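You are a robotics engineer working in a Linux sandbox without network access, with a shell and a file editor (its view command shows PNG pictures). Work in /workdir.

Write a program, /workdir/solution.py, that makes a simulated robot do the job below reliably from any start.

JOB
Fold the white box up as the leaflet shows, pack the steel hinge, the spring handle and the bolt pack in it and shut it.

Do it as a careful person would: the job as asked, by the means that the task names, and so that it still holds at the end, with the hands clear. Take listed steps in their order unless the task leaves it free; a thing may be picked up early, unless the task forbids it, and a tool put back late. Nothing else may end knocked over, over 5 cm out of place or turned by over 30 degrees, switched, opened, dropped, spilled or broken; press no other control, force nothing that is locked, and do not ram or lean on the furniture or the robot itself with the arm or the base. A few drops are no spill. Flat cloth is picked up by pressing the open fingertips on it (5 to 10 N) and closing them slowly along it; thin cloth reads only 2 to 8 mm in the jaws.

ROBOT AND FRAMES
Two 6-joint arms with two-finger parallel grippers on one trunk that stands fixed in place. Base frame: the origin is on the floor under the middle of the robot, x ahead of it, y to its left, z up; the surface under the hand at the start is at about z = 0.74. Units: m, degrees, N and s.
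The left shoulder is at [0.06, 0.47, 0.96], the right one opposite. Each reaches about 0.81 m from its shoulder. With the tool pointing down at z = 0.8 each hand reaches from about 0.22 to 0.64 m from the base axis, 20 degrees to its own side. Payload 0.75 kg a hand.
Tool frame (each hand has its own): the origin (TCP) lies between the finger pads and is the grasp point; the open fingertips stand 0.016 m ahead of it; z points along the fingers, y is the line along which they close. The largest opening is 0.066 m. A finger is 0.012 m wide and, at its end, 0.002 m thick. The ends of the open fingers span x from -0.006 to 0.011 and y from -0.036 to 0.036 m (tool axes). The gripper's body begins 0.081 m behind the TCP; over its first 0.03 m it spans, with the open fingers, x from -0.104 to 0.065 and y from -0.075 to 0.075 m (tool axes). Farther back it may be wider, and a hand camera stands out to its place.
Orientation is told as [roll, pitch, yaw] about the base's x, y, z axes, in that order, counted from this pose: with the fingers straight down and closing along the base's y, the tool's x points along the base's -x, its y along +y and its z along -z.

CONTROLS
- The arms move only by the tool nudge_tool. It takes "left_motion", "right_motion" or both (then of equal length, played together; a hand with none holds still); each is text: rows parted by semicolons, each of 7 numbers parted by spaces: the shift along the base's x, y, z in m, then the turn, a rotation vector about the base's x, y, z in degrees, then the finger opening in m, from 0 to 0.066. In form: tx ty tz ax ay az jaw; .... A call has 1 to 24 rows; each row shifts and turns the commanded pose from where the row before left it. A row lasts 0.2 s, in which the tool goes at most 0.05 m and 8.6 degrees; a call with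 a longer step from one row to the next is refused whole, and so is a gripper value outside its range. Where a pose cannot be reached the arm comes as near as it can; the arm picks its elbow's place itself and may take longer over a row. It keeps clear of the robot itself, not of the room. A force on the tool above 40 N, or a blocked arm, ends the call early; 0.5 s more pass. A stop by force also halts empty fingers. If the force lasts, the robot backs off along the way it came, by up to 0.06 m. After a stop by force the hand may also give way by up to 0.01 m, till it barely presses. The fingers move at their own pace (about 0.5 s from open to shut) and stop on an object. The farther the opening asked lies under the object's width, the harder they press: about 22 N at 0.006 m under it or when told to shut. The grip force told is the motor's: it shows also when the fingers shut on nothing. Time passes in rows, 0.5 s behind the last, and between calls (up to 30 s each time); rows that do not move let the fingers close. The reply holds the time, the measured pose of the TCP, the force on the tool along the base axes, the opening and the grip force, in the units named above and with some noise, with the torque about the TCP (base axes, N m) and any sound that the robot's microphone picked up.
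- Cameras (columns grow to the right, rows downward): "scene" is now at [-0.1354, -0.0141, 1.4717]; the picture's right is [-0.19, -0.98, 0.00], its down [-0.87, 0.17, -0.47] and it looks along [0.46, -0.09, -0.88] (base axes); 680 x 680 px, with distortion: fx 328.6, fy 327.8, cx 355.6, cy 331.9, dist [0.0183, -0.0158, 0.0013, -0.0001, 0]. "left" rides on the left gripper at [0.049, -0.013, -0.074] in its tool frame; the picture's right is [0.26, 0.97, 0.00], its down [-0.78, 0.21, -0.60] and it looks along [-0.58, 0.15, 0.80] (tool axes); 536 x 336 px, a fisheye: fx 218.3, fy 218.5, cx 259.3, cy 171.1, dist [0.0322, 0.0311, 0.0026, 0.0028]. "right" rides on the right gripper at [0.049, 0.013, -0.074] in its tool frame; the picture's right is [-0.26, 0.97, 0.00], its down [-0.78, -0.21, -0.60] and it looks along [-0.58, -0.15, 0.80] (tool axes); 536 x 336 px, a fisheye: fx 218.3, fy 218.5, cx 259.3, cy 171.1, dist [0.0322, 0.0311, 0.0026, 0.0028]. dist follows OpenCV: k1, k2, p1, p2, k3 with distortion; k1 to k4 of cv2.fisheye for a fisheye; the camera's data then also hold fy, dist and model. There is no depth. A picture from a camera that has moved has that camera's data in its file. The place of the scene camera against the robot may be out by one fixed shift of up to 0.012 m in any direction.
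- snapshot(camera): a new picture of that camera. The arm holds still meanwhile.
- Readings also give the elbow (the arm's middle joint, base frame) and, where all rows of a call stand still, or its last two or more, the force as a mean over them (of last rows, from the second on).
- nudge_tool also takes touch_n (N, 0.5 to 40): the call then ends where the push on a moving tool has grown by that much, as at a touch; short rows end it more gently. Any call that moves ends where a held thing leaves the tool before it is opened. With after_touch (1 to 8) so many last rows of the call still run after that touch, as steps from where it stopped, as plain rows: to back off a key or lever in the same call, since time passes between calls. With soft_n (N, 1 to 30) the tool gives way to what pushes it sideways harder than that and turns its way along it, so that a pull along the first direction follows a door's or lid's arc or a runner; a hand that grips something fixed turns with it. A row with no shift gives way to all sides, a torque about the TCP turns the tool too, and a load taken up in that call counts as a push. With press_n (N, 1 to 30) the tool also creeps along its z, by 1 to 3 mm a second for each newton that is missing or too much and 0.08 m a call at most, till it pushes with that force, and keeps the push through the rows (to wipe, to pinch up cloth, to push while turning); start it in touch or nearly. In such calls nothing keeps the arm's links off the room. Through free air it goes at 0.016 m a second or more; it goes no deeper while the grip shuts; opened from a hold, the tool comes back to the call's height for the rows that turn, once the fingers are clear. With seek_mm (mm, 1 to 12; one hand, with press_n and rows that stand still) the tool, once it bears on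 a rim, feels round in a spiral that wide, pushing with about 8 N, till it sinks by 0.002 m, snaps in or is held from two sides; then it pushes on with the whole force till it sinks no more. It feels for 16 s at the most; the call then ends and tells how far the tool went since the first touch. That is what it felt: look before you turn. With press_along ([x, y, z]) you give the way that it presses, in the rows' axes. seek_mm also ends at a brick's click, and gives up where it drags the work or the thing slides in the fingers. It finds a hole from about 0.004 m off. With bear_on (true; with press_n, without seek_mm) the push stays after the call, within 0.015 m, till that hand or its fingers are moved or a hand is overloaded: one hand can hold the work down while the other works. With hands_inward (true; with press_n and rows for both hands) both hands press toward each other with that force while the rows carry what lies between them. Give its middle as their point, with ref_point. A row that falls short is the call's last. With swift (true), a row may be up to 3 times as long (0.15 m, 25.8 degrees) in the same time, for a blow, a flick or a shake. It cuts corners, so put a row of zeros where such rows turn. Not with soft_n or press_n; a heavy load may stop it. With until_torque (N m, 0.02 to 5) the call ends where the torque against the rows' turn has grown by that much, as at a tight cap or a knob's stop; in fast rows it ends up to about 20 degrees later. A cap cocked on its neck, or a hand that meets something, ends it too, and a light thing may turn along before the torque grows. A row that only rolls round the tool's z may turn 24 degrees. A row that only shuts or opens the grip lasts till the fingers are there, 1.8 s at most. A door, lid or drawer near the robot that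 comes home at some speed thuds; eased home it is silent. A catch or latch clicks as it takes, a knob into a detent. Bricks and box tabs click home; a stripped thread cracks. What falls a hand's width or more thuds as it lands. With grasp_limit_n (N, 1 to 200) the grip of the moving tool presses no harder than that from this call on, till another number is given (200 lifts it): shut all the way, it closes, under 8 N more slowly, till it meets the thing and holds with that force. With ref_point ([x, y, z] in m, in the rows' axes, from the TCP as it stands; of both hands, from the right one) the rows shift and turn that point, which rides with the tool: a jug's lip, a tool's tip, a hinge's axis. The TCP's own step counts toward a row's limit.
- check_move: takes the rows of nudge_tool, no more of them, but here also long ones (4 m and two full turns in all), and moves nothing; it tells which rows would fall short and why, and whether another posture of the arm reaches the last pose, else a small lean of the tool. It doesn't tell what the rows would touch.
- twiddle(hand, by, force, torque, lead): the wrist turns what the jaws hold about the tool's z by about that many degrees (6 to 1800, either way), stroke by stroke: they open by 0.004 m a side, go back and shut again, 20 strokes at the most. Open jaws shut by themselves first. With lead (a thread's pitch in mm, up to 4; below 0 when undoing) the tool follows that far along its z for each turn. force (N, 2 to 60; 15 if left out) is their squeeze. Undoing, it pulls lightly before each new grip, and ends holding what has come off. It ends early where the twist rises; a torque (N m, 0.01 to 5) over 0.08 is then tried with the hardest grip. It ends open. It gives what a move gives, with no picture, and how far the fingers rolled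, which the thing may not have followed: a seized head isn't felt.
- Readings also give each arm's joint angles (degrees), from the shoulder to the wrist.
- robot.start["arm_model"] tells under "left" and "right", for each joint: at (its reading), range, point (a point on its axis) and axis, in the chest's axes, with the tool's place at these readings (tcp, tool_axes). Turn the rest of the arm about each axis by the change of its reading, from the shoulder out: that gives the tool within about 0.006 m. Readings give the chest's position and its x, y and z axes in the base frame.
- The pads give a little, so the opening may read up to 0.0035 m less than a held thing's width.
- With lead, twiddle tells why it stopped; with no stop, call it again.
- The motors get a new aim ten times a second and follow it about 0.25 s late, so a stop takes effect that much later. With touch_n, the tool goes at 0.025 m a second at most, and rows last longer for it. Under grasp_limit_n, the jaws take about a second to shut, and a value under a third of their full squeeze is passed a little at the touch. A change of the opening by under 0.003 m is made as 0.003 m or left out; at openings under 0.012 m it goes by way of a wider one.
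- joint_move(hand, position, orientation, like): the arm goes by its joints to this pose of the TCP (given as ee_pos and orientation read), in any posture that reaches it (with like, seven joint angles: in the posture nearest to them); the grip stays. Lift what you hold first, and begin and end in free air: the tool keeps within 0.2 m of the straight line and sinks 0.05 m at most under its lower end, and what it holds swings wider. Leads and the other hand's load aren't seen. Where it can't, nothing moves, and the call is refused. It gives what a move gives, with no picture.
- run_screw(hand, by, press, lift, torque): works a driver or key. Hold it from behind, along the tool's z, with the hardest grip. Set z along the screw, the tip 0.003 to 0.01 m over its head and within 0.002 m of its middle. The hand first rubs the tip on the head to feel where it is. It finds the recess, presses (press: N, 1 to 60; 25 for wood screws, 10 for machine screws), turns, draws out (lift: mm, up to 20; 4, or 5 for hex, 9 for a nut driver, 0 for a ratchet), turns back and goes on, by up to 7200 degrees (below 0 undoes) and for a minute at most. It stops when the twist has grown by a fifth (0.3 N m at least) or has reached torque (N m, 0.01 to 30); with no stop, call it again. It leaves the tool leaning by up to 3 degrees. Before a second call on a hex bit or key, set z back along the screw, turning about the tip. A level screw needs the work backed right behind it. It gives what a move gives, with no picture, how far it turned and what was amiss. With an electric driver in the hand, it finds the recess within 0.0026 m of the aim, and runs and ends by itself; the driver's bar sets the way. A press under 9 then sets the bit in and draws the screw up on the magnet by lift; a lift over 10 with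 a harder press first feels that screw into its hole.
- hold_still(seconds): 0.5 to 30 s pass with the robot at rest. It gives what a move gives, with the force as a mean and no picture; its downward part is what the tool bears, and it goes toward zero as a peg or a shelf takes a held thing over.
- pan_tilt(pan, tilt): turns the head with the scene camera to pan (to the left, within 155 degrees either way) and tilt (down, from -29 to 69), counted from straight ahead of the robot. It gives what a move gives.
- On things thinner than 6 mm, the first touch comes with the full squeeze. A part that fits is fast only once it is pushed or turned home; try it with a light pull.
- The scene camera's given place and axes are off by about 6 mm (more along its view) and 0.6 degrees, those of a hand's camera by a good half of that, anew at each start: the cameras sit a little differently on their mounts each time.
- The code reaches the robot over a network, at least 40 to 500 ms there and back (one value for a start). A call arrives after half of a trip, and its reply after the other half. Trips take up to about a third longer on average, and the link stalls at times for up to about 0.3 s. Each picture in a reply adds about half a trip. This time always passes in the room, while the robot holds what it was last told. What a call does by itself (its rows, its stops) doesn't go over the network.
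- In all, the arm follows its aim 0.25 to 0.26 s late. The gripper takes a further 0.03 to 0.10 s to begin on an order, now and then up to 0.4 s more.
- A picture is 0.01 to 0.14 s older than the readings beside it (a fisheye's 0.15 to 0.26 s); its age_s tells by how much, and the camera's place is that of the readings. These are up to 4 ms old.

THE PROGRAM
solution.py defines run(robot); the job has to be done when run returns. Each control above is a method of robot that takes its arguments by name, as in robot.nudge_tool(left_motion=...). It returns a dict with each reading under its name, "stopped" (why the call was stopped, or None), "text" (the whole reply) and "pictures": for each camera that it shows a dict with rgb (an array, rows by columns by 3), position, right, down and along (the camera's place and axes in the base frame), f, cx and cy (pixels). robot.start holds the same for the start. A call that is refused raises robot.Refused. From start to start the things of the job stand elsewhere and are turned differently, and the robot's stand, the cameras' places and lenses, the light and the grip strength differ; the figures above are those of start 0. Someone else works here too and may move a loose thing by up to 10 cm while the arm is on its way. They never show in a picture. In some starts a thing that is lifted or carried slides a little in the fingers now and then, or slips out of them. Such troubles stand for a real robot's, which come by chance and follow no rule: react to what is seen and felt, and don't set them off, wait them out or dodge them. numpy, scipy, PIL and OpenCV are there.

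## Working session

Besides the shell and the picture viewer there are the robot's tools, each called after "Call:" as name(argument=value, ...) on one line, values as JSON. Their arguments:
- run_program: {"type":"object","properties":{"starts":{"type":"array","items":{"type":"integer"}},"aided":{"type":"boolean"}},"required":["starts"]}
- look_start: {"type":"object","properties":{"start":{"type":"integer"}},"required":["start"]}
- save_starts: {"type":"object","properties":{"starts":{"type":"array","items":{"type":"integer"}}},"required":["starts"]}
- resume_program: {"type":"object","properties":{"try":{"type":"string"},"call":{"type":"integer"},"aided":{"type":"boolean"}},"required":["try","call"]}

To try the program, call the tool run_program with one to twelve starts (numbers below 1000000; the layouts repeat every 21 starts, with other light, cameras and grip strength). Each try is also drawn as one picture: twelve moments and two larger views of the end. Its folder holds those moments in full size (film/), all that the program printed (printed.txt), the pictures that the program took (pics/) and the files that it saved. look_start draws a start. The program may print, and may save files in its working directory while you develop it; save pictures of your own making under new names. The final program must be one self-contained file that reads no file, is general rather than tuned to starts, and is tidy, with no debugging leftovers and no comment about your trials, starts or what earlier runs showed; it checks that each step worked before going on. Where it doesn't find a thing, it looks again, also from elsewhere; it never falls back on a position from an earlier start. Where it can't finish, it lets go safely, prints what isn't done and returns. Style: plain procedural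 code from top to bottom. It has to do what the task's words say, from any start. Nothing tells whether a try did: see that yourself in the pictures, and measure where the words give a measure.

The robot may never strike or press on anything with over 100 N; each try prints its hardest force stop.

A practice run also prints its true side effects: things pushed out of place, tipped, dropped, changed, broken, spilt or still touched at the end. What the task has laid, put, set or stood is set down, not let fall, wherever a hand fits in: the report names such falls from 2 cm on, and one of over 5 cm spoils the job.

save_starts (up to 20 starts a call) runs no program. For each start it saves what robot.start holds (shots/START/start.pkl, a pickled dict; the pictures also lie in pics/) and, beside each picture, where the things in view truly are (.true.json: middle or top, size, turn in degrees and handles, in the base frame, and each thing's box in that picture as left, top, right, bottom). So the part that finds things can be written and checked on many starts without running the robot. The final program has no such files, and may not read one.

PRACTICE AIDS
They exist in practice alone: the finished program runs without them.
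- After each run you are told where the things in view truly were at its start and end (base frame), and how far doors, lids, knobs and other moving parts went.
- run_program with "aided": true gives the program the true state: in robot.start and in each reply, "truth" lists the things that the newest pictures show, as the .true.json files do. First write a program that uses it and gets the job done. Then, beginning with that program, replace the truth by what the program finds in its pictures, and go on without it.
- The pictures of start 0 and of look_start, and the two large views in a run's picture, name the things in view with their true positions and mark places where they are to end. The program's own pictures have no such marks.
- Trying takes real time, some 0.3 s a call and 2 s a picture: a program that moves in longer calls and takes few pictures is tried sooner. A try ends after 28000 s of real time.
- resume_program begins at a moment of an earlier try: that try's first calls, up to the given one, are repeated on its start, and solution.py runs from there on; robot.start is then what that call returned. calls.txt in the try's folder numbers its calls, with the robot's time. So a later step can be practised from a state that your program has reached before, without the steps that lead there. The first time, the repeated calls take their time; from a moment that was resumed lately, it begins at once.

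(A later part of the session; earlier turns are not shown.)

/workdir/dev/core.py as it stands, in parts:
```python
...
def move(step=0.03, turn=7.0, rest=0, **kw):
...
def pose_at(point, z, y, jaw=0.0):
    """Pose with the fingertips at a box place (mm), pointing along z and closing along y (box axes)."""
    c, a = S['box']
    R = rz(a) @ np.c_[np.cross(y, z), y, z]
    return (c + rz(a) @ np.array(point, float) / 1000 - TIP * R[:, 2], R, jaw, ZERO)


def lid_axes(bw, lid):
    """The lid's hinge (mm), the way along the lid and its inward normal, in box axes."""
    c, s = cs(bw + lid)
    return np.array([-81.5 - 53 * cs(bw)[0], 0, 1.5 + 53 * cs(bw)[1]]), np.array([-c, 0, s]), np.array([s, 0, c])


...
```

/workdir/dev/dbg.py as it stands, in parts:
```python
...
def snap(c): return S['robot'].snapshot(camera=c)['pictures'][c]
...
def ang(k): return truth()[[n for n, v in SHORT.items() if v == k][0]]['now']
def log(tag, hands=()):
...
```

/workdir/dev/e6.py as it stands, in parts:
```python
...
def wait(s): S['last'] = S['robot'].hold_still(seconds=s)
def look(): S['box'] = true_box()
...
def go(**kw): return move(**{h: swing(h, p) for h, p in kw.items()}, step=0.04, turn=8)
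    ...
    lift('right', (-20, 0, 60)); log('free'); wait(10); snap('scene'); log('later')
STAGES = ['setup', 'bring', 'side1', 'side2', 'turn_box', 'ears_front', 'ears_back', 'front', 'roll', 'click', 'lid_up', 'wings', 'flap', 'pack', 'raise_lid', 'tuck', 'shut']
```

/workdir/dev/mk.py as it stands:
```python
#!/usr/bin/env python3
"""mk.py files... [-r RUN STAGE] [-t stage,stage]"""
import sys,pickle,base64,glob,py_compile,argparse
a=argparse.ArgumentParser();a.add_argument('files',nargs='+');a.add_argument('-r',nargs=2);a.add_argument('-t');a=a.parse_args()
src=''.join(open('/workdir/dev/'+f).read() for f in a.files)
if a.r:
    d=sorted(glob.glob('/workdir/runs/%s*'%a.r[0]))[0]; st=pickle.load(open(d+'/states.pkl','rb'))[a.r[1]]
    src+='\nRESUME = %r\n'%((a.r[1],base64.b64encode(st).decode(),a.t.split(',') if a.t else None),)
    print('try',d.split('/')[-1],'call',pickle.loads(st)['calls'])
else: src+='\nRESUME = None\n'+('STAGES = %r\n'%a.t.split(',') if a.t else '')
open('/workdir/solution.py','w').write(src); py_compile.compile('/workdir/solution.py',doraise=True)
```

```bash
cd /workdir; ls runs | tail -8; ls runs/041_start5 runs/041_start5/film; cat runs/041_start5/printed.txt; cat dev/geo.py dev/opt.py dev/cam.py dev/mont.py dev/fit0.py dev/lay.py
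```

```text
034_start5
035_start5
036_start5
037_start5
038_start5
039_start5
040_start5
041_start5
runs/041_start5:
calls.txt
film
film.png
log.pkl
pics
printed.txt
solution.py
states.pkl

runs/041_start5/film:
00_450s.png
01_450s.png
02_450s.png
03_450s.png
04_450s.png
05_450s.png
06_450s.png
07_472s.png
08_472s.png
09_472s.png
10_472s.png
11_472s.png
202 tuck    s281 n272 a73 |RS90 LS89 RB86 LB83 FW90 WT80 IW99 BW23 LID9 LW89 RW89 FL54 | l -211,86,100 e -6,10,0 F 4,3,1 j0 | r -208,-91,97 e -6,-6,-3 F 2,-8,-4 j0
203 tuck    s281 n272 a73 |RS90 LS89 RB87 LB85 FW90 WT80 IW99 BW40 LID12 LW88 RW92 FL54 | l -164,86,132 e -8,12,-5 F -13,-4,-1 j0 | r -159,-89,136 e -6,-5,-3 F 0,-3,-4 j0
204 tuck    s281 n272 a73 |RS90 LS89 RB88 LB86 FW90 WT80 IW99 BW54 LID16 LW86 RW100 FL54 | l -108,80,157 e -8,8,-2 F -8,-3,-2 j0 | r -107,-90,155 e -8,-8,-4 F -3,1,0 j0
205 tuck    s280 n270 a72 |RS90 LS89 RB89 LB88 FW90 WT80 IW99 BW74 LID19 LW85 RW66 FL54 | l -35,71,156 e -2,-1,1 F -7,-5,-1 j0 | r -36,-90,149 e -8,-8,-6 F -6,3,1 j0
206 tuck    s280 n266 a73 |RS90 LS89 RB89 LB89 FW90 WT80 IW99 BW78 LID25 LW85 RW64 FL54 | l -15,70,143 e -2,-1,4 F -5,-4,-0 j0 | r -13,-92,140 e -7,-13,-4 F -7,2,2 j0
207 tuck    s277 n260 a72 |RS90 LS89 RB89 LB89 FW90 WT80 IW99 BW77 LID26 LW85 RW62 FL54 | l -14,65,140 e -1,-2,5 F -4,-3,-0 j0 | r -9,-91,136 e -6,-9,-6 F 2,-4,3 j0
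208 tuck    s278 n260 a73 |RS90 LS89 RB89 LB88 FW90 WT80 IW99 BW77 LID36 LW85 RW60 FL54 | l -2,65,126 e -2,-3,7 F -3,-3,2 j0 | r 1,-91,124 e -7,-8,-6 F -7,3,1 j0
209 tuck    s278 n258 a73 |RS90 LS89 RB89 LB88 FW90 WT80 IW99 BW77 LID42 LW84 RW59 FL54 | l 11,67,104 e -1,-2,3 F -1,-1,3 j0 | r 14,-94,108 e -5,-7,-5 F -7,3,2 j0
210 tuck    s278 n258 a73 |RS90 LS89 RB89 LB88 FW90 WT80 IW99 BW77 LID44 LW80 RW59 FL54 | l 18,70,86 e -2,-2,3 F 0,1,3 j0 | r 22,-98,88 e -5,-7,-4 F -6,2,3 j0
211 free    s278 n258 a74 |RS90 LS89 RB89 LB88 FW90 WT80 IW99 BW77 LID32 LW66 RW59 FL54
Traceback (most recent call last):
  File "solution.py", line 278, in run
    globals()[name]()
    ~~~~~~~~~~~~~~~^^
  File "solution.py", line 470, in tuck
    if ang('LID') < 48: raise Exception('not in')
                        ^^^^^^^^^^^^^^^^^^^^^^^^^
Exception: not in

exec(open('/workdir/dev/core.py').read())
np.set_printoptions(precision=0,suppress=True,linewidth=200)
def spheres(h,pose):
    p,R,jaw=pose[:3]; q,far=ik(h,p,R); _,_,ax,pt=fk(h,q,True); s=1 if h=='right' else -1
    L=[(0,k*(jaw/2+d),z,r) for k in(-1,1) for d,z,r in((.001,.012,.004),(.005,-.005,.008),(.009,-.025,.012),(.014,-.045,.016),(.018,-.065,.02))]
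    L+=[(0,y,-.097,.022) for y in(-.055,-.028,0,.028,.055)]+[(.049,s*.013,-.074,.017),(.03,0,-.09,.012),(-.08,0,-.11,.03),(-.05,0,-.13,.02),(0,0,-.13,.03),(0,0,-.165,.03),(0,0,-.2,.035)]
    L=np.array(L); C=p+L[:,:3]@R.T; r=L[:,3]
    t=np.linspace(.1,1,10)[:,None]
    return np.r_[C,pt[3]+(pt[2]-pt[3])*t],np.r_[r,[.035]*3,[.025]*5,.04,.04],q,far
def clear(h,pose):
    C,r,q,far=spheres(h,pose)
    d=np.c_[np.maximum(C[:,0]-.18,0),np.maximum(abs(C[:,2]-.82)-.013,0)]
    deck=(np.hypot(*d.T)-r).min()
    n=(C[:,0]-C[:,1])*.707; s=(C[:,0]+C[:,1])*.707
    leaf=np.where((s<.36)&(C[:,2]<1.04),(.65+(C[:,2]-.74)*.4-n)*.93-r,1).min()
    return deck*1000,((C[:,2]-r)[10:].min()-.74)*1000,leaf*1000,q,far*1000
def gap(a,b):
    A,ra=spheres('left',a)[:2];B,rb=spheres('right',b)[:2]
    return (np.linalg.norm(A[:,None]-B,axis=2)-ra[:,None]-rb).min()*1000
def chk(tag,left=None,right=None):
    o='%-10s'%tag
    P={h:([v] if isinstance(v,tuple) else v) for h,v in(('left',left),('right',right)) if v is not None}
    for h,v in P.items():
        c=[clear(h,x) for x in v]; Q=np.array([x[3] for x in c])
        o+=' %s deck%4.0f tab%4.0f leaf%4.0f far%4.0f pitch%3.0f..%3.0f q4 %4.0f..%4.0f q6 %4.0f..%4.0f |'%(h[0],min(x[0] for x in c),min(x[1] for x in c),min(x[2] for x in c),max(x[4] for x in c),Q[:,4].min(),Q[:,4].max(),Q[:,3].min(),Q[:,3].max(),Q[:,5].min(),Q[:,5].max())
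    if len(P)==2: o+=' gap %.0f'%min(gap(a,b) for a in P['left'] for b in P['right'])
    print(o)
def cs(th): return np.cos(np.radians(th)), np.sin(np.radians(th))
def put(s,n,a=45): S['box']=(np.array([(s+n)*.7071,(s-n)*.7071,.74]),a)
from geo import *
from scipy.optimize import differential_evolution, minimize
def P(x,y,z,lx,ly,ja,jaw=0.,side=0): return at(x,y,z,(lx,ly),ja,jaw,side)
def margins(left,right):
    m=[];sp={}
    for h,v in (('left',left),('right',right)):
        if not v: continue
        sp[h]=[spheres(h,x) for x in v]
        for C,r,q,far in sp[h]:
            d=np.hypot(np.maximum(C[:,0]-.18,0),np.maximum(abs(C[:,2]-.82)-.013,0))
            n=(C[:,0]-C[:,1])*.707; s=(C[:,0]+C[:,1])*.707
            leaf=np.where((s<.40)&(C[:,2]<1.04),(.62+(C[:,2]-.74)*.4-n)*.93-r,1).min()
            tab=np.where(n+r>.18,C[:,2]-r-.74,1)[10:].min()
            m+=[(d-r).min()*1000,tab*1000+20,leaf*1000,(.606-far)*1000+15,(q[4]-10)*2.5,(115-q[4])*2.5,(175-abs(q[5]))*1.5,(120-abs(q[3]))]
    if len(sp)==2:
        A=np.concatenate([x[0] for x in sp['left']]);ra=np.concatenate([x[1] for x in sp['left']]);B=np.concatenate([x[0] for x in sp['right']]);rb=np.concatenate([x[1] for x in sp['right']])
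        m.append((np.linalg.norm(A[:,None]-B,axis=2)-ra[:,None]-rb).min()*1000)
    return np.array(m)
def best(tag,f,bounds,cap=45,reg=None,tries=5):
    b=np.array(bounds,float); rng=np.random.default_rng(0)
    def cost(u):
        v=b[:,0]+(b[:,1]-b[:,0])*u; m=margins(*f(*v))
        return np.log(np.exp(-np.minimum(m,cap+20)/5).sum())*5+(reg(*v) if reg else 0)
    U=rng.random((150,len(b))); U=U[np.argsort([cost(u) for u in U])[:tries]]
    R=sorted((minimize(cost,u,bounds=[(0,1)]*len(b),method='L-BFGS-B',options=dict(maxiter=25,eps=1e-3)) for u in U),key=lambda r:r.fun)
    for r in R[:2]:
        v=b[:,0]+(b[:,1]-b[:,0])*r.x; L,Rr=f(*v); print(tag,v,'min %.0f'%margins(L,Rr).min()); chk('',L or None,Rr or None)
def walls(h,pose,W):
    C,r=spheres(h,pose)[:2]; c,a=S['box']; Q=(C-c)@rz(a)*1000
    return min((np.linalg.norm(np.maximum(np.maximum(np.array(lo)-Q,Q-np.array(hi)),0),axis=1)-r*1000).min() for lo,hi in W)
TRAY=[((-78,85,0),(78,96,53)),((-78,-96,0),(78,-85,53)),((-84,28,0),(-72,90,60)),((-84,-90,0),(-72,-28,60))]
import numpy as np, cv2, json
def load(path):
    c=json.load(open(path[:-4]+'.json')); c['rgb']=cv2.imread(path)[:,:,::-1].copy(); return c
def camRt(c):
    R=np.array([c['right'],c['down'],c['along']],float)
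    u,_,v=np.linalg.svd(R)
    return u@v, np.array(c['position'],float)
def proj_c(c,Q):
    x,y,z=Q[...,0],Q[...,1],Q[...,2]; k=c['dist']
    if c['model']=='fisheye':
        r=np.hypot(x,y)+1e-12; t=np.arctan2(r,z); t2=t*t
        s=t*(1+t2*(k[0]+t2*(k[1]+t2*(k[2]+t2*k[3]))))/r
        a,b=x*s,y*s
    else:
        x=x/z;y=y/z;r2=x*x+y*y;g=1+r2*(k[0]+r2*(k[1]+r2*k[4]))
        a=x*g+2*k[2]*x*y+k[3]*(r2+2*x*x); b=y*g+k[2]*(r2+2*y*y)+2*k[3]*x*y
    return np.stack([a*c['f']+c['cx'],b*c['fy']+c['cy']],-1)
def proj(c,P,Rt=None):
    R,t=Rt or camRt(c)
    return proj_c(c,(np.asarray(P,float)-t)@R.T)
def topdown(c,x0,x1,y0,y1,res,z=0.74,Rt=None):
    X,Y=np.meshgrid(np.arange(x1,x0,-res),np.arange(y1,y0,-res),indexing='ij')
    uv=proj(c,np.stack([X,Y,np.full_like(X,z)],-1),Rt).astype(np.float32)
    return cv2.remap(c['rgb'],uv[...,0],uv[...,1],cv2.INTER_CUBIC)
import cv2, numpy as np, sys
def mont(files, out, cols=2, scale=1.0, rot=False, gain=1.0):
    ims=[]
    for f in files:
        im=cv2.imread(f)
        if rot: im=im[::-1,::-1]
        im=cv2.resize(im,None,fx=scale,fy=scale,interpolation=cv2.INTER_CUBIC if scale>1 else cv2.INTER_AREA)
        if gain!=1: im=np.clip(255*(im/255.)**(1/gain),0,255).astype(np.uint8)
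        cv2.putText(im,f.split('/')[-1][:-4],(5,18),0,0.55,(0,255,255),1)
        ims.append(im)
    H=max(i.shape[0] for i in ims);W=max(i.shape[1] for i in ims)
    ims=[cv2.copyMakeBorder(i,0,H-i.shape[0],0,W-i.shape[1],0) for i in ims]
    while len(ims)%cols: ims.append(np.zeros_like(ims[0]))
    cv2.imwrite(out,np.vstack([np.hstack(ims[i:i+cols]) for i in range(0,len(ims),cols)]))
if __name__=='__main__':
    import argparse
    a=argparse.ArgumentParser();a.add_argument('files',nargs='+');a.add_argument('-o',default='/workdir/dev/m.png');a.add_argument('-c',type=int,default=2);a.add_argument('-s',type=float,default=1);a.add_argument('-r',action='store_true');a.add_argument('-g',type=float,default=1)
    a=a.parse_args();mont(a.files,a.o,a.c,a.s,a.r,a.g)
from cam import *
from scipy.spatial.transform import Rotation as Rot
from scipy.optimize import least_squares
from scipy.ndimage import map_coordinates, gaussian_filter
half=np.array([(191.5,0),(191.5,31),(194.5,33),(194.5,62),(191.5,64),(191.5,82),(141.5,84.5),(134.5,86.5),(136.8,89),(136.8,128),(118,138),(78.3,138),(78.3,139.5),(-78.3,139.5),(-78.3,138),(-118,138),(-136.8,128),(-136.8,89.5),(-140,83),(-146,100),(-165,116),(-190,127),(-264,127),(-283,83),(-287.5,80),(-331.5,68),(-331.5,0)])/1000
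def outline_pts(half,step=0.005):
    P=[];N=[]
    for sg in (1,-1):
        h=half*[1,sg]
        for a,b in zip(h[:-1],h[1:]):
            L=np.linalg.norm(b-a)
            if L<0.012: continue
            d=(b-a)/L; n=np.array([d[1],-d[0]])*sg
            for s in np.arange(0.003,L-0.002,step): P.append(a+s*d);N.append(n)
    return np.array(P),np.array(N)
def fit(c,box,half=half,zt=0.743):
    x,y,a=box; Rb=Rot.from_euler('z',a,degrees=True).as_matrix()
    P,N=outline_pts(half)
    P=np.c_[P,np.zeros(len(P))]@Rb.T+[x,y,zt]; N=np.c_[N,np.zeros(len(N))]@Rb.T
    im=gaussian_filter(c['rgb'].astype(float),(0.7,0.7,0))+2
    R0,t0=camRt(c)
    f=lambda q:(R0@Rot.from_rotvec(q[:3]).as_matrix().T,t0+q[3:])
    q=np.zeros(6)
    for w in (30,20,12,6,4,3):
        uv=proj(c,P,f(q)); n=proj(c,P+N*0.001,f(q))-uv; n/=np.linalg.norm(n,axis=1)[:,None]
        s=np.arange(-w-3,w+3.01,0.5)
        S=uv[:,None]+s[None,:,None]*n[:,None]
        B=map_coordinates(im[...,2],[S[...,1],S[...,0]],order=1,cval=1);Rr=map_coordinates(im[...,0],[S[...,1],S[...,0]],order=1,cval=1)
        g=(B[:,4:-8]-B[:,8:-4]); ok=(B[:,:-12]/Rr[:,:-12]>0.72)&(B[:,12:]/Rr[:,12:]<0.66)&(B[:,:-12]>55)&(Rr[:,12:]>40)
        g=g*ok; j=g.argmax(1); good=g.max(1)>8
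        i=np.arange(len(j)); jj=np.clip(j,1,g.shape[1]-2); gg=(B[:,4:-8]-B[:,8:-4]); a_,b_,c_=gg[i,jj-1],gg[i,jj],gg[i,jj+1]; sub=np.clip(0.5*(a_-c_)/(a_-2*b_+c_-1e-9),-1,1)*0.5
        tgt=uv+(s[6:-6][jj]+sub)[:,None]*n
        r=least_squares(lambda q:np.r_[((proj(c,P[good],f(q))-tgt[good])*n[good]).sum(1),q[:3]/0.1,q[3:]/0.01],q,loss='cauchy',f_scale=max(w/5,0.6));q=r.x
    k=np.abs(r.fun[:-6])<1.0; fit.last=(P[good][k],tgt[good][k],n[good][k])
    return f(q),q,good.sum(),np.median(abs(r.fun))
def rect(c,box,Rt,X0,X1,Y0,Y1,res,z=0.743):
    x,y,a=box; Rb=Rot.from_euler('z',a,degrees=True).as_matrix()
    Y,X=np.meshgrid(np.arange(Y1,Y0,-res),np.arange(X0,X1,res),indexing='ij')
    uv=proj(c,np.stack([X,Y,0*X],-1)@Rb.T+[x,y,z],Rt).astype(np.float32)
    return cv2.remap(c['rgb'],uv[...,0],uv[...,1],cv2.INTER_CUBIC)
import json,glob,numpy as np
for s in range(20):
    t=json.load(open(glob.glob(f'/workdir/shots/{s}/pics/*scene.true.json')[0])) if glob.glob(f'/workdir/shots/{s}/pics/*scene.true.json') else None
    t=t if isinstance(t,list) else t.get('things',t)
    d={x['name']:x for x in t}
    b=d['white box'];c=np.array(b['centre'][:2]);a=np.radians(b['yaw']-90)
    R=np.array([[np.cos(a),np.sin(a)],[-np.sin(a),np.cos(a)]])
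    o='%2d c %.2f %.2f a %3.0f dL %.2f dR %.2f |'%(s,*c,np.degrees(a),np.hypot(*(c-[.06,.47])),np.hypot(*(c-[.06,-.47])))
    for k in ['steel hinge','spring handle','bolt pack','leaflet']:
        if k in d:
            p=np.array(d[k]['centre'][:2]);o+=' %.2f,%5.2f y%4.0f (%4.0f,%4.0f)|'%(*p,d[k]['yaw'],*(R@(p-c)*1000))
        else: o+=' none |'
    print(o)
```

View /workdir/start0/pics/000_scene.png

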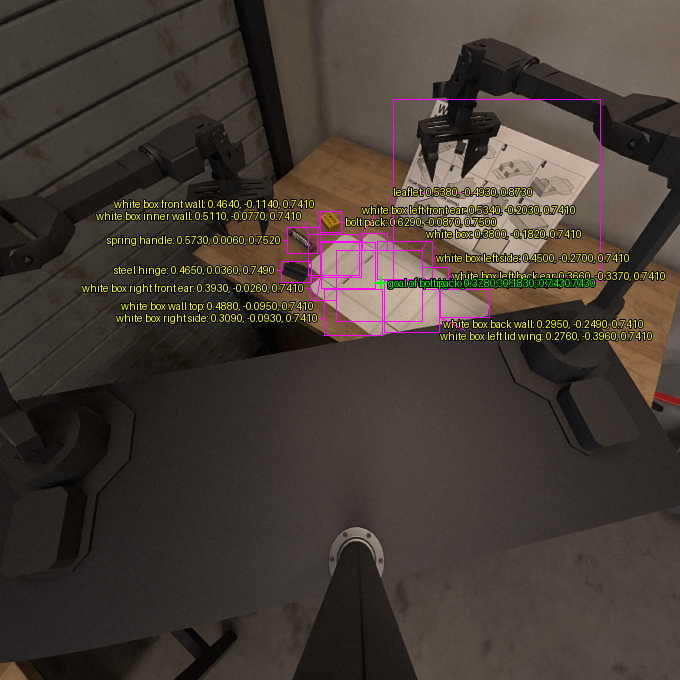

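View /workdir/runs/041_start5/film.png

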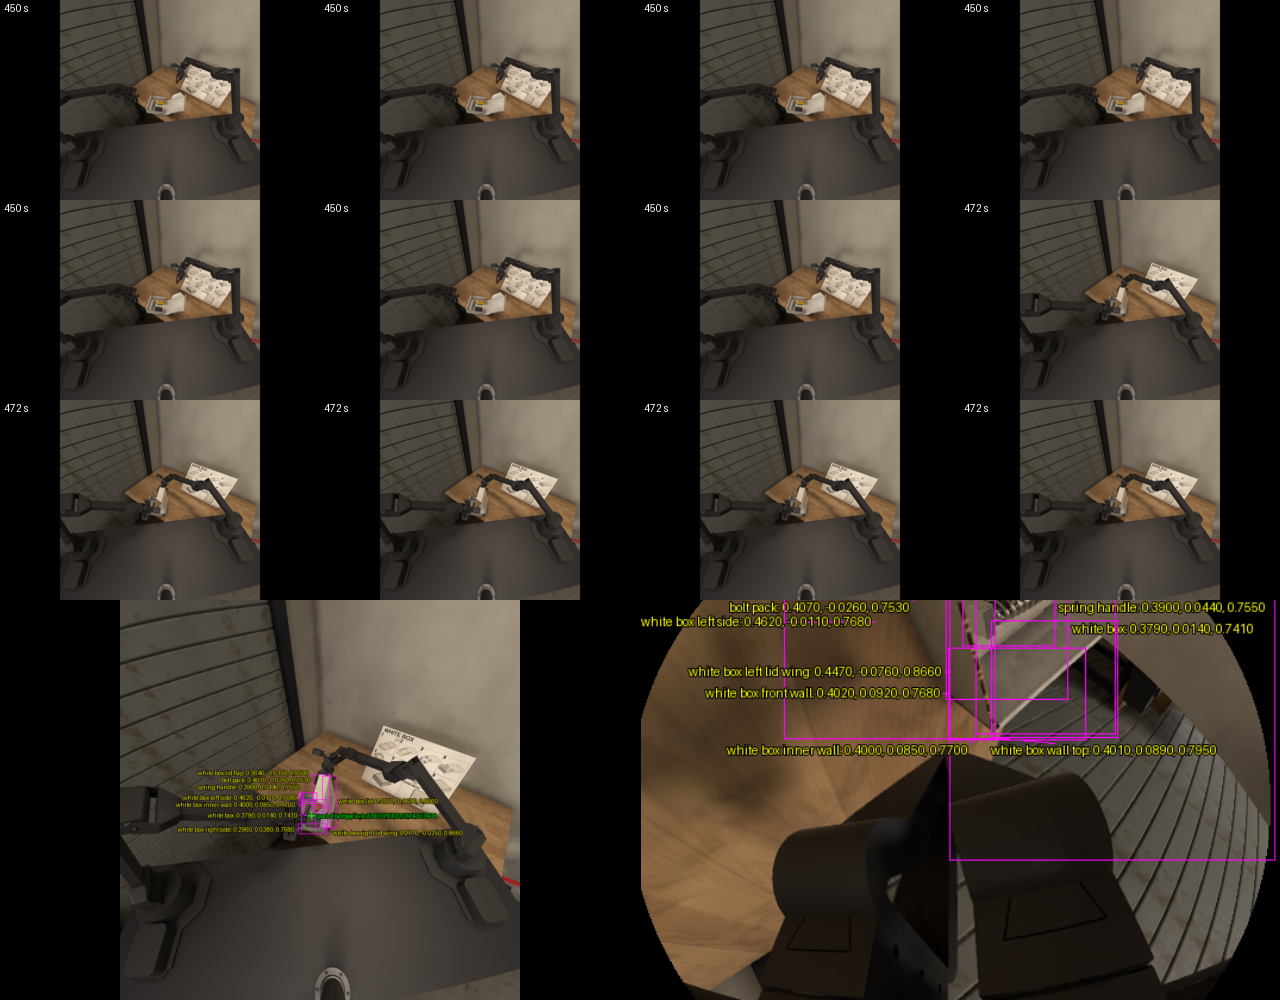

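```bash
cd /workdir; cat runs/038_start5/printed.txt | cut -c1-220; ls runs/038_start5/pics runs/040_start5/pics; cat runs/040_start5/printed.txt | cut -c1-220; cat runs/037_start5/printed.txt | tail -22| cut -c1-220
```

```text
168 grip    s279 n275 a72 |RS89 LS89 RF90 LF90 RB87 LB85 FW90 WT80 IW99 BW26 LID11 LW60 RW60 FL54 | l 233,-131,3 e 0,-2,2 F 3,11,5 j50
170 lifted  s279 n275 a72 |RS89 LS89 RF90 LF90 RB87 LB85 FW90 WT80 IW99 BW26 LID11 LW60 RW60 FL54 | l 232,-128,93 e -1,0,-7 F -2,-5,-6 j50
172 down    s279 n275 a72 |RS89 LS89 RF90 LF90 RB87 LB85 FW90 WT80 IW99 BW26 LID11 LW60 RW60 FL54 | l -25,35,6 e -0,-0,2 F 5,5,7 j50
177 grip    s279 n272 a74 |RS89 LS89 RF90 LF90 RB86 LB85 FW90 WT80 IW99 BW26 LID11 LW60 RW60 FL54 | l 126,-205,7 e 1,-2,3 F 0,3,2 j23
179 lifted  s279 n272 a74 |RS89 LS89 RF90 LF90 RB86 LB85 FW90 WT80 IW99 BW26 LID11 LW60 RW60 FL54 | l 128,-202,93 e 2,0,-7 F -0,-3,-6 j23
181 down    s279 n272 a74 |RS90 LS89 RF90 LF90 RB86 LB85 FW90 WT80 IW99 BW26 LID11 LW60 RW60 FL54 | l 32,-4,11 e -5,-1,4 F 3,6,5 j23
188 grip    s283 n270 a74 |RS90 LS89 RF90 LF90 RB86 LB85 FW90 WT80 IW99 BW25 LID10 LW60 RW60 FL54 | r -113,-282,1 e -3,-2,-3 F -3,2,4 j39
190 lifted  s283 n270 a74 |RS90 LS89 RF90 LF90 RB86 LB85 FW90 WT80 IW99 BW25 LID10 LW60 RW60 FL54 | r -114,-281,90 e -4,-1,-10 F 0,-1,-4 j39
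192 down    s283 n270 a74 |RS90 LS89 RF90 LF90 RB86 LB85 FW90 WT80 IW99 BW25 LID10 LW60 RW60 FL54 | r -31,-39,7 e -2,1,-0 F -4,2,8 j39
197 packed  s283 n272 a74 |RS90 LS89 RF90 LF90 RB86 LB83 FW90 WT80 IW99 BW25 LID10 LW60 RW60 FL54
steel hinge [-22.  34.  12.] 1.0 0
spring handle [36.  1. 15.] 91.0 0
bolt pack [-25. -37.  13.] -179.0 0
201 tuck    s281 n272 a73 |RS90 LS89 RF90 LF90 RB86 LB83 FW90 WT80 IW99 BW24 LID9 LW92 RW91 FL54 | l -210,86,114 e -4,13,0 F 2,4,1 j0 | r -207,-88,112 e -5,-6,-2 F 3,-8,-2 j0
202 tuck    s282 n271 a73 |RS90 LS89 RF90 LF90 RB87 LB85 FW90 WT80 IW99 BW39 LID14 LW98 RW105 FL54 | l -162,77,148 e -8,12,-3 F -12,-5,0 j0 | r -158,-84,150 e -7,-7,-3 F -2,-1,-2 j0
203 tuck    s280 n264 a69 |RS90 LS89 RF90 LF90 RB88 LB86 FW90 WT80 IW99 BW52 LID17 LW83 RW66 FL54 | l -102,51,168 e -3,-0,-1 F -8,-7,-0 j0 | r -95,-94,165 e -6,-6,-5 F -5,4,1 j0
204 tuck    s280 n264 a69 |RS90 LS89 RF90 LF90 RB87 LB86 FW90 WT80 IW99 BW23 LID17 LW65 RW66 FL54 | l -34,63,163 e -2,-1,3 F -6,-5,-1 j0 | r -20,-83,157 e -4,-1,-6 F -6,5,1 j0
205 tuck    s280 n264 a69 |RS90 LS89 RF90 LF90 RB87 LB86 FW90 WT80 IW99 BW23 LID17 LW65 RW66 FL54 | l -8,70,144 e -2,-0,3 F -5,-4,-1 j0 | r 7,-83,142 e -3,-0,-5 F -6,5,-0 j0
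206 tuck    s280 n264 a69 |RS90 LS89 RF90 LF90 RB87 LB86 FW90 WT80 IW99 BW23 LID17 LW65 RW66 FL54 | l 6,71,126 e -3,-0,3 F -3,-3,-3 j0 | r 21,-84,125 e -3,-0,-6 F -7,4,2 j0
207 tuck    s280 n264 a69 |RS90 LS89 RF90 LF90 RB87 LB86 FW90 WT80 IW99 BW23 LID17 LW65 RW66 FL54 | l 18,73,104 e -4,-1,2 F -1,-0,3 j0 | r 34,-85,103 e -3,-1,-7 F -7,4,1 j0
208 tuck    s280 n264 a69 |RS90 LS89 RF90 LF90 RB87 LB86 FW90 WT80 IW99 BW23 LID17 LW65 RW66 FL54 | l 28,77,82 e -3,-0,3 F -1,-0,2 j0 | r 41,-86,81 e -3,-1,-7 F -8,4,3 j0
209 free    s280 n264 a69 |RS90 LS89 RF90 LF90 RB87 LB86 FW90 WT80 IW99 BW23 LID17 LW65 RW66 FL54
runs/038_start5/pics:
206_scene.json
206_scene.png
207_scene.json
207_scene.png
210_scene.json
210_scene.png
244_scene.json
244_scene.png
257_scene.json
257_scene.png

runs/040_start5/pics:
247_scene.json
247_scene.png
248_scene.json
248_scene.png
254_scene.json
254_scene.png
278_scene.json
278_scene.png
201 under   s283 n272 a74 |RS90 LS89 RB86 LB83 FW90 WT80 IW99 BW25 LID10 LW60 RW60 FL54 | r -258,-61,78 e -3,-1,-3 F -2,3,4 j0
202 up      s283 n272 a74 |RS90 LS89 RB88 LB88 FW90 WT80 IW99 BW68 LID18 LW60 RW60 FL54 | r -115,-61,181 e -2,-1,-6 F -4,2,2 j0
203 up      s283 n272 a74 |RS90 LS89 RB90 LB90 FW90 WT80 IW99 BW90 LID23 LW60 RW60 FL54 | r -39,-93,137 e -2,-1,-4 F -6,4,1 j52
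206 tuck    s283 n272 a74 |RS90 LS89 RB90 LB90 FW90 WT80 IW99 BW90 LID22 LW65 RW91 FL54 | l -24,87,155 e -7,7,3 F 5,7,1 j0 | r -44,-66,134 e -6,-9,-7 F 5,-8,-2 j52
207 tuck    s283 n272 a74 |RS90 LS89 RB90 LB90 FW90 WT80 IW99 BW90 LID24 LW69 RW95 FL54 | l -18,85,149 e -9,9,1 F -6,-0,-1 j0 | r -37,-65,139 e -8,-14,-6 F -1,-3,-3 j52
208 tuck    s284 n273 a75 |RS90 LS89 RB90 LB90 FW90 WT80 IW99 BW90 LID31 LW75 RW96 FL54 | l -5,85,141 e -13,11,2 F -5,1,-0 j0 | r -26,-64,133 e -10,-20,-5 F -7,-1,1 j52
209 tuck    s286 n274 a75 |RS90 LS89 RB90 LB90 FW90 WT80 IW99 BW90 LID40 LW80 RW96 FL54 | l 10,85,126 e -14,12,4 F -6,1,0 j0 | r -14,-64,122 e -14,-28,-5 F -8,1,3 j52
210 tuck    s298 n270 a76 |RS90 LS88 RB90 LB90 FW90 WT80 IW99 BW90 LID40 LW80 RW96 FL54 | l 14,84,108 e -11,8,4 F -2,5,4 j0 | r -11,-64,120 e -15,-36,5 F -10,-1,10 j53
211 tuck    s310 n262 a77 |RS90 LS88 RB90 LB92 FW90 WT80 IW99 BW90 LID40 LW79 RW96 FL54 | l 11,82,91 e -6,3,3 F -1,3,4 j0 | r -11,-65,119 e -11,-39,24 F -14,-0,20 j53
212 free    s305 n230 a82 |RS90 LS88 RB90 LB90 FW90 WT80 IW99 BW90 LID40 LW65 RW86 FL54 | r -39,-50,101 e -6,-9,-4 F 5,-5,-1 j0
215 flap    s397 n317 a41 |RS90 LS89 RB89 LB88 FW90 WT80 IW99 BW75 LID29 LW65 RW85 FL54 | l -44,96,72 e 5,-3,2 F -0,6,2 j0 | r -89,31,85 e -2,-3,-7 F -6,-0,2 j0
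216 flap    s400 n327 a44 |RS90 LS89 RB89 LB88 FW90 WT80 IW99 BW76 LID24 LW65 RW79 FL54 | l -73,96,71 e 3,-3,2 F 1,7,2 j0 | r -91,48,87 e -4,-1,-9 F -4,0,-1 j0
217 flap    s400 n328 a45 |RS90 LS89 RB89 LB89 FW90 WT80 IW99 BW77 LID24 LW65 RW78 FL54 | l -71,98,70 e 2,-5,2 F 1,4,2 j0 | r -87,53,90 e -3,1,-7 F -9,-0,1 j0
218 flap    s400 n328 a45 |RS90 LS89 RB89 LB89 FW90 WT80 IW99 BW81 LID24 LW65 RW66 FL54 | l -71,103,66 e 1,-1,-2 F -0,-7,-2 j0 | r -83,52,80 e -2,0,-6 F -8,-0,2 j0
219 flap    s400 n328 a45 |RS90 LS89 RB89 LB89 FW90 WT80 IW99 BW85 LID22 LW65 RW66 FL51 | l -65,104,71 e -0,-2,1 F 0,-8,-4 j0 | r -82,53,70 e -2,0,-6 F -7,0,3 j0
221 shut    s400 n328 a45 |RS90 LS89 RB90 LB89 FW90 WT80 IW99 BW88 LID22 LW65 RW66 FL51 | r -82,53,61 e -2,-0,-5 F -7,-1,3 j0
222 shut    s401 n327 a44 |RS90 LS89 RB90 LB90 FW90 WT80 IW99 BW90 LID22 LW65 RW66 FL51 | r -84,51,52 e -2,0,-6 F -5,-1,1 j0
223 shut    s401 n327 a44 |RS90 LS89 RB90 LB90 FW90 WT80 IW99 BW90 LID22 LW65 RW66 FL51 | r -84,51,50 e -3,0,-6 F -7,-0,5 j0
225 free    s401 n327 a44 |RS90 LS89 RB88 LB88 FW90 WT80 IW99 BW72 LID23 LW65 RW66 FL51
227 later   s401 n327 a44 |RS90 LS89 RB88 LB88 FW90 WT80 IW99 BW72 LID23 LW65 RW66 FL51
170 lifted  s279 n275 a72 |RS89 LS89 RF90 RB87 LB85 FW90 WT80 IW99 BW26 LID11 LW60 RW60 FL54 | l 233,-128,92 e -0,1,-8 F -0,-4,-5 j50
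172 down    s279 n275 a72 |RS89 LS89 RF90 RB87 LB85 FW90 WT80 IW99 BW26 LID11 LW60 RW60 FL54 | l -27,32,7 e -2,-2,3 F -1,-1,4 j50
   !! 176 ['left hand out of reach, approached as far as the arm can: row 4 (row 4: joint 2 at its end (1 is at the shoulder); short by 0.015 m and 0.0 degrees)']
   !! 177 ['left hand out of reach, approached as far as the arm can: row 1 (row 1: joint 2 at its end (1 is at the shoulder); short by 0.007 m and 0.0 degrees)']
177 grip    s279 n272 a73 |RS89 LS89 RF90 RB86 LB85 FW90 WT80 IW99 BW26 LID11 LW60 RW60 FL54 | l 129,-203,71 e 0,0,0 F 3,12,7 j0
179 lifted  s279 n272 a73 |RS89 LS89 RF90 RB86 LB85 FW90 WT80 IW99 BW26 LID11 LW60 RW60 FL54 | l 132,-194,111 e 3,7,11 F 1,5,3 j0
181 down    s279 n276 a73 |RS89 LS89 RF90 RB86 LB85 FW90 WT80 IW99 BW26 LID11 LW60 RW60 FL54 | l 36,-2,5 e -3,-2,-2 F 8,10,20 j0
188 grip    s279 n276 a73 |RS89 LS89 RF90 RB86 LB85 FW90 WT80 IW99 BW26 LID11 LW60 RW60 FL54 | r -101,-281,1 e -2,-2,-3 F -4,4,4 j39
190 lifted  s279 n276 a73 |RS89 LS89 RF90 RB86 LB85 FW90 WT80 IW99 BW26 LID11 LW60 RW60 FL54 | r -103,-279,89 e -4,-0,-11 F 2,-1,-5 j39
192 down    s279 n276 a73 |RS89 LS89 RF90 RB86 LB82 FW90 WT80 IW99 BW26 LID11 LW60 RW60 FL54 | r -25,-34,4 e -3,3,-3 F -7,4,6 j39
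197 packed  s279 n276 a73 |RS89 LS89 RF90 RB86 LB82 FW90 WT80 IW99 BW25 LID10 LW60 RW60 FL54
steel hinge [-26.  31.  12.] 0.0 0
spring handle [ 134. -195.   12.] 57.0 0
bolt pack [-26. -36.  13.] -180.0 0
201 wings   s276 n276 a71 |RS89 LS89 RF90 RB86 LB82 FW90 WT80 IW99 BW24 LID10 LW86 RW86 FL54 | l -210,86,94 e -4,14,-15 F 3,4,2 j0 | r -207,-92,107 e -6,-6,-2 F 2,-8,-2 j0
202 tuck    s284 n275 a70 |RS89 LS89 RF90 RB87 LB87 FW90 WT80 IW99 BW60 LID14 LW80 RW88 FL54 | l -123,88,143 e -9,13,-21 F -10,-4,-0 j0 | r -113,-91,160 e -7,-8,-4 F -5,2,1 j0
203 tuck    s284 n274 a70 |RS89 LS89 RF90 RB89 LB89 FW90 WT80 IW99 BW85 LID21 LW77 RW88 FL54 | l -48,87,138 e -9,9,-18 F -8,-3,0 j0 | r -39,-91,150 e -8,-11,-6 F -7,3,1 j0
204 tuck    s284 n274 a70 |RS89 LS89 RF90 RB90 LB90 FW90 WT80 IW99 BW90 LID32 LW76 RW88 FL54 | l -18,87,121 e -8,7,-15 F -7,-3,-1 j0 | r -10,-91,131 e -8,-13,-6 F -6,2,1 j0
205 tuck    s285 n274 a70 |RS89 LS89 RF90 RB90 LB90 FW90 WT80 IW99 BW90 LID40 LW77 RW89 FL54 | l -3,87,105 e -8,7,-13 F -5,-2,-2 j0 | r 4,-93,112 e -9,-15,-6 F -7,2,2 j0
206 tuck    s286 n273 a71 |RS89 LS89 RF90 RB90 LB90 FW90 WT80 IW99 BW90 LID43 LW88 RW91 FL54 | l 9,86,82 e -7,6,-16 F -1,1,2 j0 | r 15,-89,92 e -7,-12,-5 F -6,2,2 j0
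207 tuck    s286 n273 a71 |RS89 LS89 RF90 RB90 LB90 FW90 WT80 IW99 BW90 LID50 LW88 RW90 FL54 | l 13,86,68 e -8,5,-14 F -1,2,3 j0 | r 20,-89,77 e -7,-12,-5 F -6,2,2 j0
208 free    s286 n272 a71 |RS89 LS89 RF90 RB89 LB89 FW90 WT80 IW99 BW90 LID33 LW66 RW66 FL54
```

```bash
cd /workdir/dev
python3 - <<'E'
s=open('e6.py').read()
s=s.replace("STAGES = [","""def flatten(sy=-1):
    look(); hinge, along, inward = lid_axes(ang('BW'), ang('LID'))
    P = lambda o, h, jaw, u=105: pose_at(hinge + u * along + [0, sy * (82.5 + o), 0] + (h - jaw / 2) * inward, -along, inward, jaw / 1000)
    go(right=P(55, 22, 45, 190)); move(right=P(55, 22, 45), step=0.015)
    for k in ((20, 24, 45), (0, 24, 45), (-12, 22, 42), (-22, 17, 34), (-26, 11, 22), (-26, 7.5, 12)):
        move(right=P(*k), step=0.008, rest=1); log('flat', 'r')
    snap('right'); wait(8); log('held', 'r')
    move(right=P(-26, 35, 66), step=0.01, rest=1); log('open', 'r'); move(right=P(-26, 35, 66, 190), step=0.015); log('rest')
STAGES = [""")
open('e6.py','w').write(s)
E
./mk.py core.py dbg.py e6.py -r 036 flap -t flatten
```

```text
try 036_start5 call 152
```

Call:
resume_program(try="036_start5", call=152, aided=true)

```text
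start 5: the program ran to its end; ended at 357 s after 1 calls; force stops 0; side effects: kit box front is still touched; kit box inner is still touched; picture: runs/042_start5/film.png
truly, at the start (base frame, m): white box middle [0.398, -0.147, 0.742], turned 136.0 degrees; steel hinge middle [0.549, 0.127, 0.749], turned -122.0 degrees; white box inside top [0.397, -0.148, 0.743], turned 136.0 degrees; spring handle middle [0.584, 0.012, 0.752], turned -151.0 degrees; bolt pack middle [0.63, -0.174, 0.75], turned -111.0 degrees; white box left back ear middle [0.404, -0.303, 0.741], turned to 0.0 degrees (shut 90.0, open 0.0); white box left side middle [0.479, -0.226, 0.742], turned to 0.0 degrees (shut 90.0, open 0.0); white box back wall middle [0.322, -0.225, 0.741], turned to 0.0 degrees (shut 90.0, open 0.0); white box left lid wing middle [0.322, -0.372, 0.741], turned to 0.0 degrees (shut 90.0, open 0.0); leaflet middle [0.504, -0.495, 0.873], turned -136.0 degrees; white box lid middle [0.251, -0.298, 0.741], turned to 0.0 degrees (shut 90.0, open 0.0); white box right front ear middle [0.392, 0.009, 0.742], turned to -0.0 degrees (shut 90.0, open 0.0); white box right side middle [0.317, -0.068, 0.742], turned to -0.0 degrees (shut 90.0, open 0.0); white box left front ear middle [0.554, -0.149, 0.742], turned to -0.0 degrees (shut 90.0, open 0.0); white box right back ear middle [0.242, -0.145, 0.741], turned to 0.0 degrees (shut 90.0, open 0.0); white box front wall middle [0.474, -0.07, 0.742], turned to -0.0 degrees (shut 90.0, open 0.0)
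truly, at the end (base frame, m): white box middle [0.393, 0.004, 0.742], turned 162.0 degrees; steel hinge middle [0.586, 0.185, 0.749], turned -130.0 degrees; white box inside top [0.392, 0.002, 0.743], turned 162.0 degrees; spring handle middle [0.619, 0.07, 0.752], turned 129.0 degrees; bolt pack middle [0.63, -0.174, 0.75], turned -111.0 degrees; white box front wall middle [0.418, 0.082, 0.768], turned to 89.6 degrees (shut 90.0, open 0.0); white box inner wall middle [0.416, 0.075, 0.769], turned to 100.1 degrees (shut 90.0, open 0.0); white box wall top middle [0.417, 0.078, 0.795], turned to 80.4 degrees (shut 90.0, open 0.0); white box right front ear middle [0.362, 0.096, 0.768], turned to 89.6 degrees (shut 90.0, open 0.0); white box left side middle [0.476, -0.023, 0.768], turned to 88.8 degrees (shut 90.0, open 0.0); white box lid flap middle [0.321, -0.22, 0.909], turned to -10.9 degrees (shut 90.0, open 0.0); white box right side middle [0.31, 0.03, 0.768], turned to 89.2 degrees (shut 90.0, open 0.0); white box right lid wing middle [0.257, -0.119, 0.85], turned to 60.2 degrees (shut 90.0, open 0.0); white box left back ear middle [0.423, -0.091, 0.769], turned to 85.4 degrees (shut 90.0, open 0.0); white box right back ear middle [0.314, -0.055, 0.769], turned to 86.6 degrees (shut 90.0, open 0.0); white box back wall middle [0.362, -0.093, 0.76], turned to 42.5 degrees (shut 90.0, open 0.0)
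truly, parts that move: white box left back ear turns from 90 (shut) to 0 (open) degrees: 0 at the start, 0 to 85.5 on the way, 85.4 at the end; white box left side turns from 90 (shut) to 0 (open) degrees: 0 at the start, 0 to 88.8 on the way, 88.8 at the end; white box back wall turns from 90 (shut) to 0 (open) degrees: 0 at the start, 0 to 90.5 on the way, 42.5 at the end; white box left lid wing turns from 90 (shut) to 0 (open) degrees: 0 at the start, 0 to 111.5 on the way, 60.1 at the end; white box lid turns from 90 (shut) to 0 (open) degrees: 0 at the start, -0.6 to 26.9 on the way, 7.9 at the end; white box right front ear turns from 90 (shut) to 0 (open) degrees: -0 at the start, -0 to 89.9 on the way, 89.6 at the end; white box right side turns from 90 (shut) to 0 (open) degrees: -0 at the start, -0 to 89.3 on the way, 89.2 at the end; white box left front ear turns from 90 (shut) to 0 (open) degrees: -0 at the start, -0 to -0 on the way, -0 at the end
Traceback (most recent call last):
  File "solution.py", line 278, in run
    globals()[name]()
    ~~~~~~~~~~~~~~~^^
  File "solution.py", line 481, in flatten
    look(); hinge, along, inward = lid_axes(ang('BW'), ang('LID'))
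                                                       ~~~^^^^^^^
  File "solution.py", line 254, in ang
    def ang(k): return truth()[[n for n, v in SHORT.items() if v == k][0]]['now']
                       ~~~~~~~^^^^^^^^^^^^^^^^^^^^^^^^^^^^^^^^^^^^^^^^^^^^
KeyError: 'lid'
```

```bash
cd /workdir/dev; sed -i "s/look(); hinge, along, inward = lid_axes(ang('BW'), ang('LID'))/look(); hinge, along, inward = lid_axes(43, 9)/" e6.py; ./mk.py core.py dbg.py e6.py -r 036 flap -t flatten
```

```text
try 036_start5 call 152
```

Call:
resume_program(try="036_start5", call=152, aided=true)

```text
start 5: the program ran to its end; ended at 383 s after 13 calls; force stops 0; side effects: kit box front is still touched; kit box inner is still touched; picture: runs/043_start5/film.png
truly, at the start (base frame, m): white box middle [0.398, -0.147, 0.742], turned 136.0 degrees; steel hinge middle [0.549, 0.127, 0.749], turned -122.0 degrees; white box inside top [0.397, -0.148, 0.743], turned 136.0 degrees; spring handle middle [0.584, 0.012, 0.752], turned -151.0 degrees; bolt pack middle [0.63, -0.174, 0.75], turned -111.0 degrees; white box left back ear middle [0.404, -0.303, 0.741], turned to 0.0 degrees (shut 90.0, open 0.0); white box left side middle [0.479, -0.226, 0.742], turned to 0.0 degrees (shut 90.0, open 0.0); white box back wall middle [0.322, -0.225, 0.741], turned to 0.0 degrees (shut 90.0, open 0.0); white box left lid wing middle [0.322, -0.372, 0.741], turned to 0.0 degrees (shut 90.0, open 0.0); leaflet middle [0.504, -0.495, 0.873], turned -136.0 degrees; white box lid middle [0.251, -0.298, 0.741], turned to 0.0 degrees (shut 90.0, open 0.0); white box right front ear middle [0.392, 0.009, 0.742], turned to -0.0 degrees (shut 90.0, open 0.0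); white box right side middle [0.317, -0.068, 0.742], turned to -0.0 degrees (shut 90.0, open 0.0); white box left front ear middle [0.554, -0.149, 0.742], turned to -0.0 degrees (shut 90.0, open 0.0); white box right back ear middle [0.242, -0.145, 0.741], turned to 0.0 degrees (shut 90.0, open 0.0); white box front wall middle [0.474, -0.07, 0.742], turned to -0.0 degrees (shut 90.0, open 0.0)
truly, at the end (base frame, m): white box middle [0.389, 0.004, 0.742], turned 161.0 degrees; steel hinge middle [0.586, 0.185, 0.749], turned -130.0 degrees; white box inside top [0.389, 0.002, 0.743], turned 161.0 degrees; spring handle middle [0.619, 0.07, 0.752], turned 129.0 degrees; bolt pack middle [0.63, -0.174, 0.75], turned -111.0 degrees; white box front wall middle [0.416, 0.081, 0.768], turned to 89.7 degrees (shut 90.0, open 0.0); white box inner wall middle [0.414, 0.075, 0.77], turned to 100.0 degrees (shut 90.0, open 0.0); white box wall top middle [0.415, 0.078, 0.795], turned to 80.5 degrees (shut 90.0, open 0.0); white box left front ear middle [0.47, 0.058, 0.769], turned to 89.6 degrees (shut 90.0, open 0.0); white box right front ear middle [0.361, 0.097, 0.768], turned to 89.6 degrees (shut 90.0, open 0.0); white box lid flap middle [0.311, -0.218, 0.909], turned to -10.9 degrees (shut 90.0, open 0.0); white box left side middle [0.471, -0.025, 0.768], turned to 88.8 degrees (shut 90.0, open 0.0); white box right side middle [0.307, 0.033, 0.768], turned to 89.1 degrees (shut 90.0, open 0.0); white box left lid wing middle [0.422, -0.175, 0.851], turned to 65.1 degrees (shut 90.0, open 0.0); white box lid middle [0.333, -0.156, 0.836], turned to 8.6 degrees (shut 90.0, open 0.0); white box left back ear middle [0.417, -0.091, 0.769], turned to 85.4 degrees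 (shut 90.0, open 0.0)
truly, parts that move: white box left back ear turns from 90 (shut) to 0 (open) degrees: 0 at the start, 0 to 85.8 on the way, 85.4 at the end; white box left side turns from 90 (shut) to 0 (open) degrees: 0 at the start, 0 to 88.8 on the way, 88.8 at the end; white box back wall turns from 90 (shut) to 0 (open) degrees: 0 at the start, 0 to 42.5 on the way, 39.8 at the end; white box left lid wing turns from 90 (shut) to 0 (open) degrees: 0 at the start, 0 to 106.8 on the way, 65.1 at the end; white box lid turns from 90 (shut) to 0 (open) degrees: 0 at the start, 0 to 12.2 on the way, 8.6 at the end; white box right front ear turns from 90 (shut) to 0 (open) degrees: -0 at the start, -0 to 89.6 on the way, 89.6 at the end; white box right side turns from 90 (shut) to 0 (open) degrees: -0 at the start, -0 to 89.2 on the way, 89.1 at the end; white box left front ear turns from 90 (shut) to 0 (open) degrees: -0 at the start, -0 to 89.6 on the way, 89.6 at the end
156 flat    s280 n274 a71 |RS89 LS89 RB87 LB85 FW90 WT80 IW100 BW41 LID9 LW74 RW60 FL-11 | r -185,-110,121 e -4,-3,-0 F 3,-5,-3 j45
157 flat    s278 n272 a70 |RS89 LS89 RB87 LB85 FW90 WT80 IW100 BW40 LID10 LW87 RW60 FL-11 | r -184,-99,122 e -4,-6,1 F 3,-7,-2 j45
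158 flat    s276 n270 a68 |RS89 LS89 RB87 LB85 FW90 WT80 IW100 BW40 LID10 LW91 RW60 FL-11 | r -182,-97,122 e -6,-7,1 F 3,-6,-2 j42
159 flat    s274 n269 a67 |RS89 LS89 RB87 LB85 FW90 WT80 IW100 BW38 LID11 LW99 RW60 FL-11 | r -180,-94,123 e -5,-8,2 F 4,-6,-1 j34
160 flat    s274 n268 a67 |RS89 LS89 RB87 LB85 FW90 WT80 IW100 BW38 LID12 LW102 RW60 FL-8 | r -181,-92,123 e -5,-10,2 F 2,-6,-1 j22
161 flat    s274 n267 a67 |RS89 LS89 RB87 LB85 FW90 WT80 IW100 BW40 LID12 LW107 RW60 FL-8 | r -181,-92,124 e -6,-10,2 F -3,-3,-2 j13
163 held    s274 n267 a67 |RS89 LS89 RF90 LF90 RB87 LB85 FW90 WT80 IW100 BW40 LID11 LW107 RW60 FL-8 | r -179,-91,126 e -4,-9,4 F -1,-4,-1 j13
164 open    s273 n266 a66 |RS89 LS89 RF90 LF90 RB87 LB86 FW90 WT80 IW100 BW40 LID11 LW94 RW60 FL-14 | r -176,-96,126 e -3,-9,4 F -0,-2,-1 j66
165 rest    s278 n272 a71 |RS89 LS89 RF90 LF90 RB87 LB85 FW90 WT80 IW100 BW40 LID9 LW65 RW60 FL-11
```

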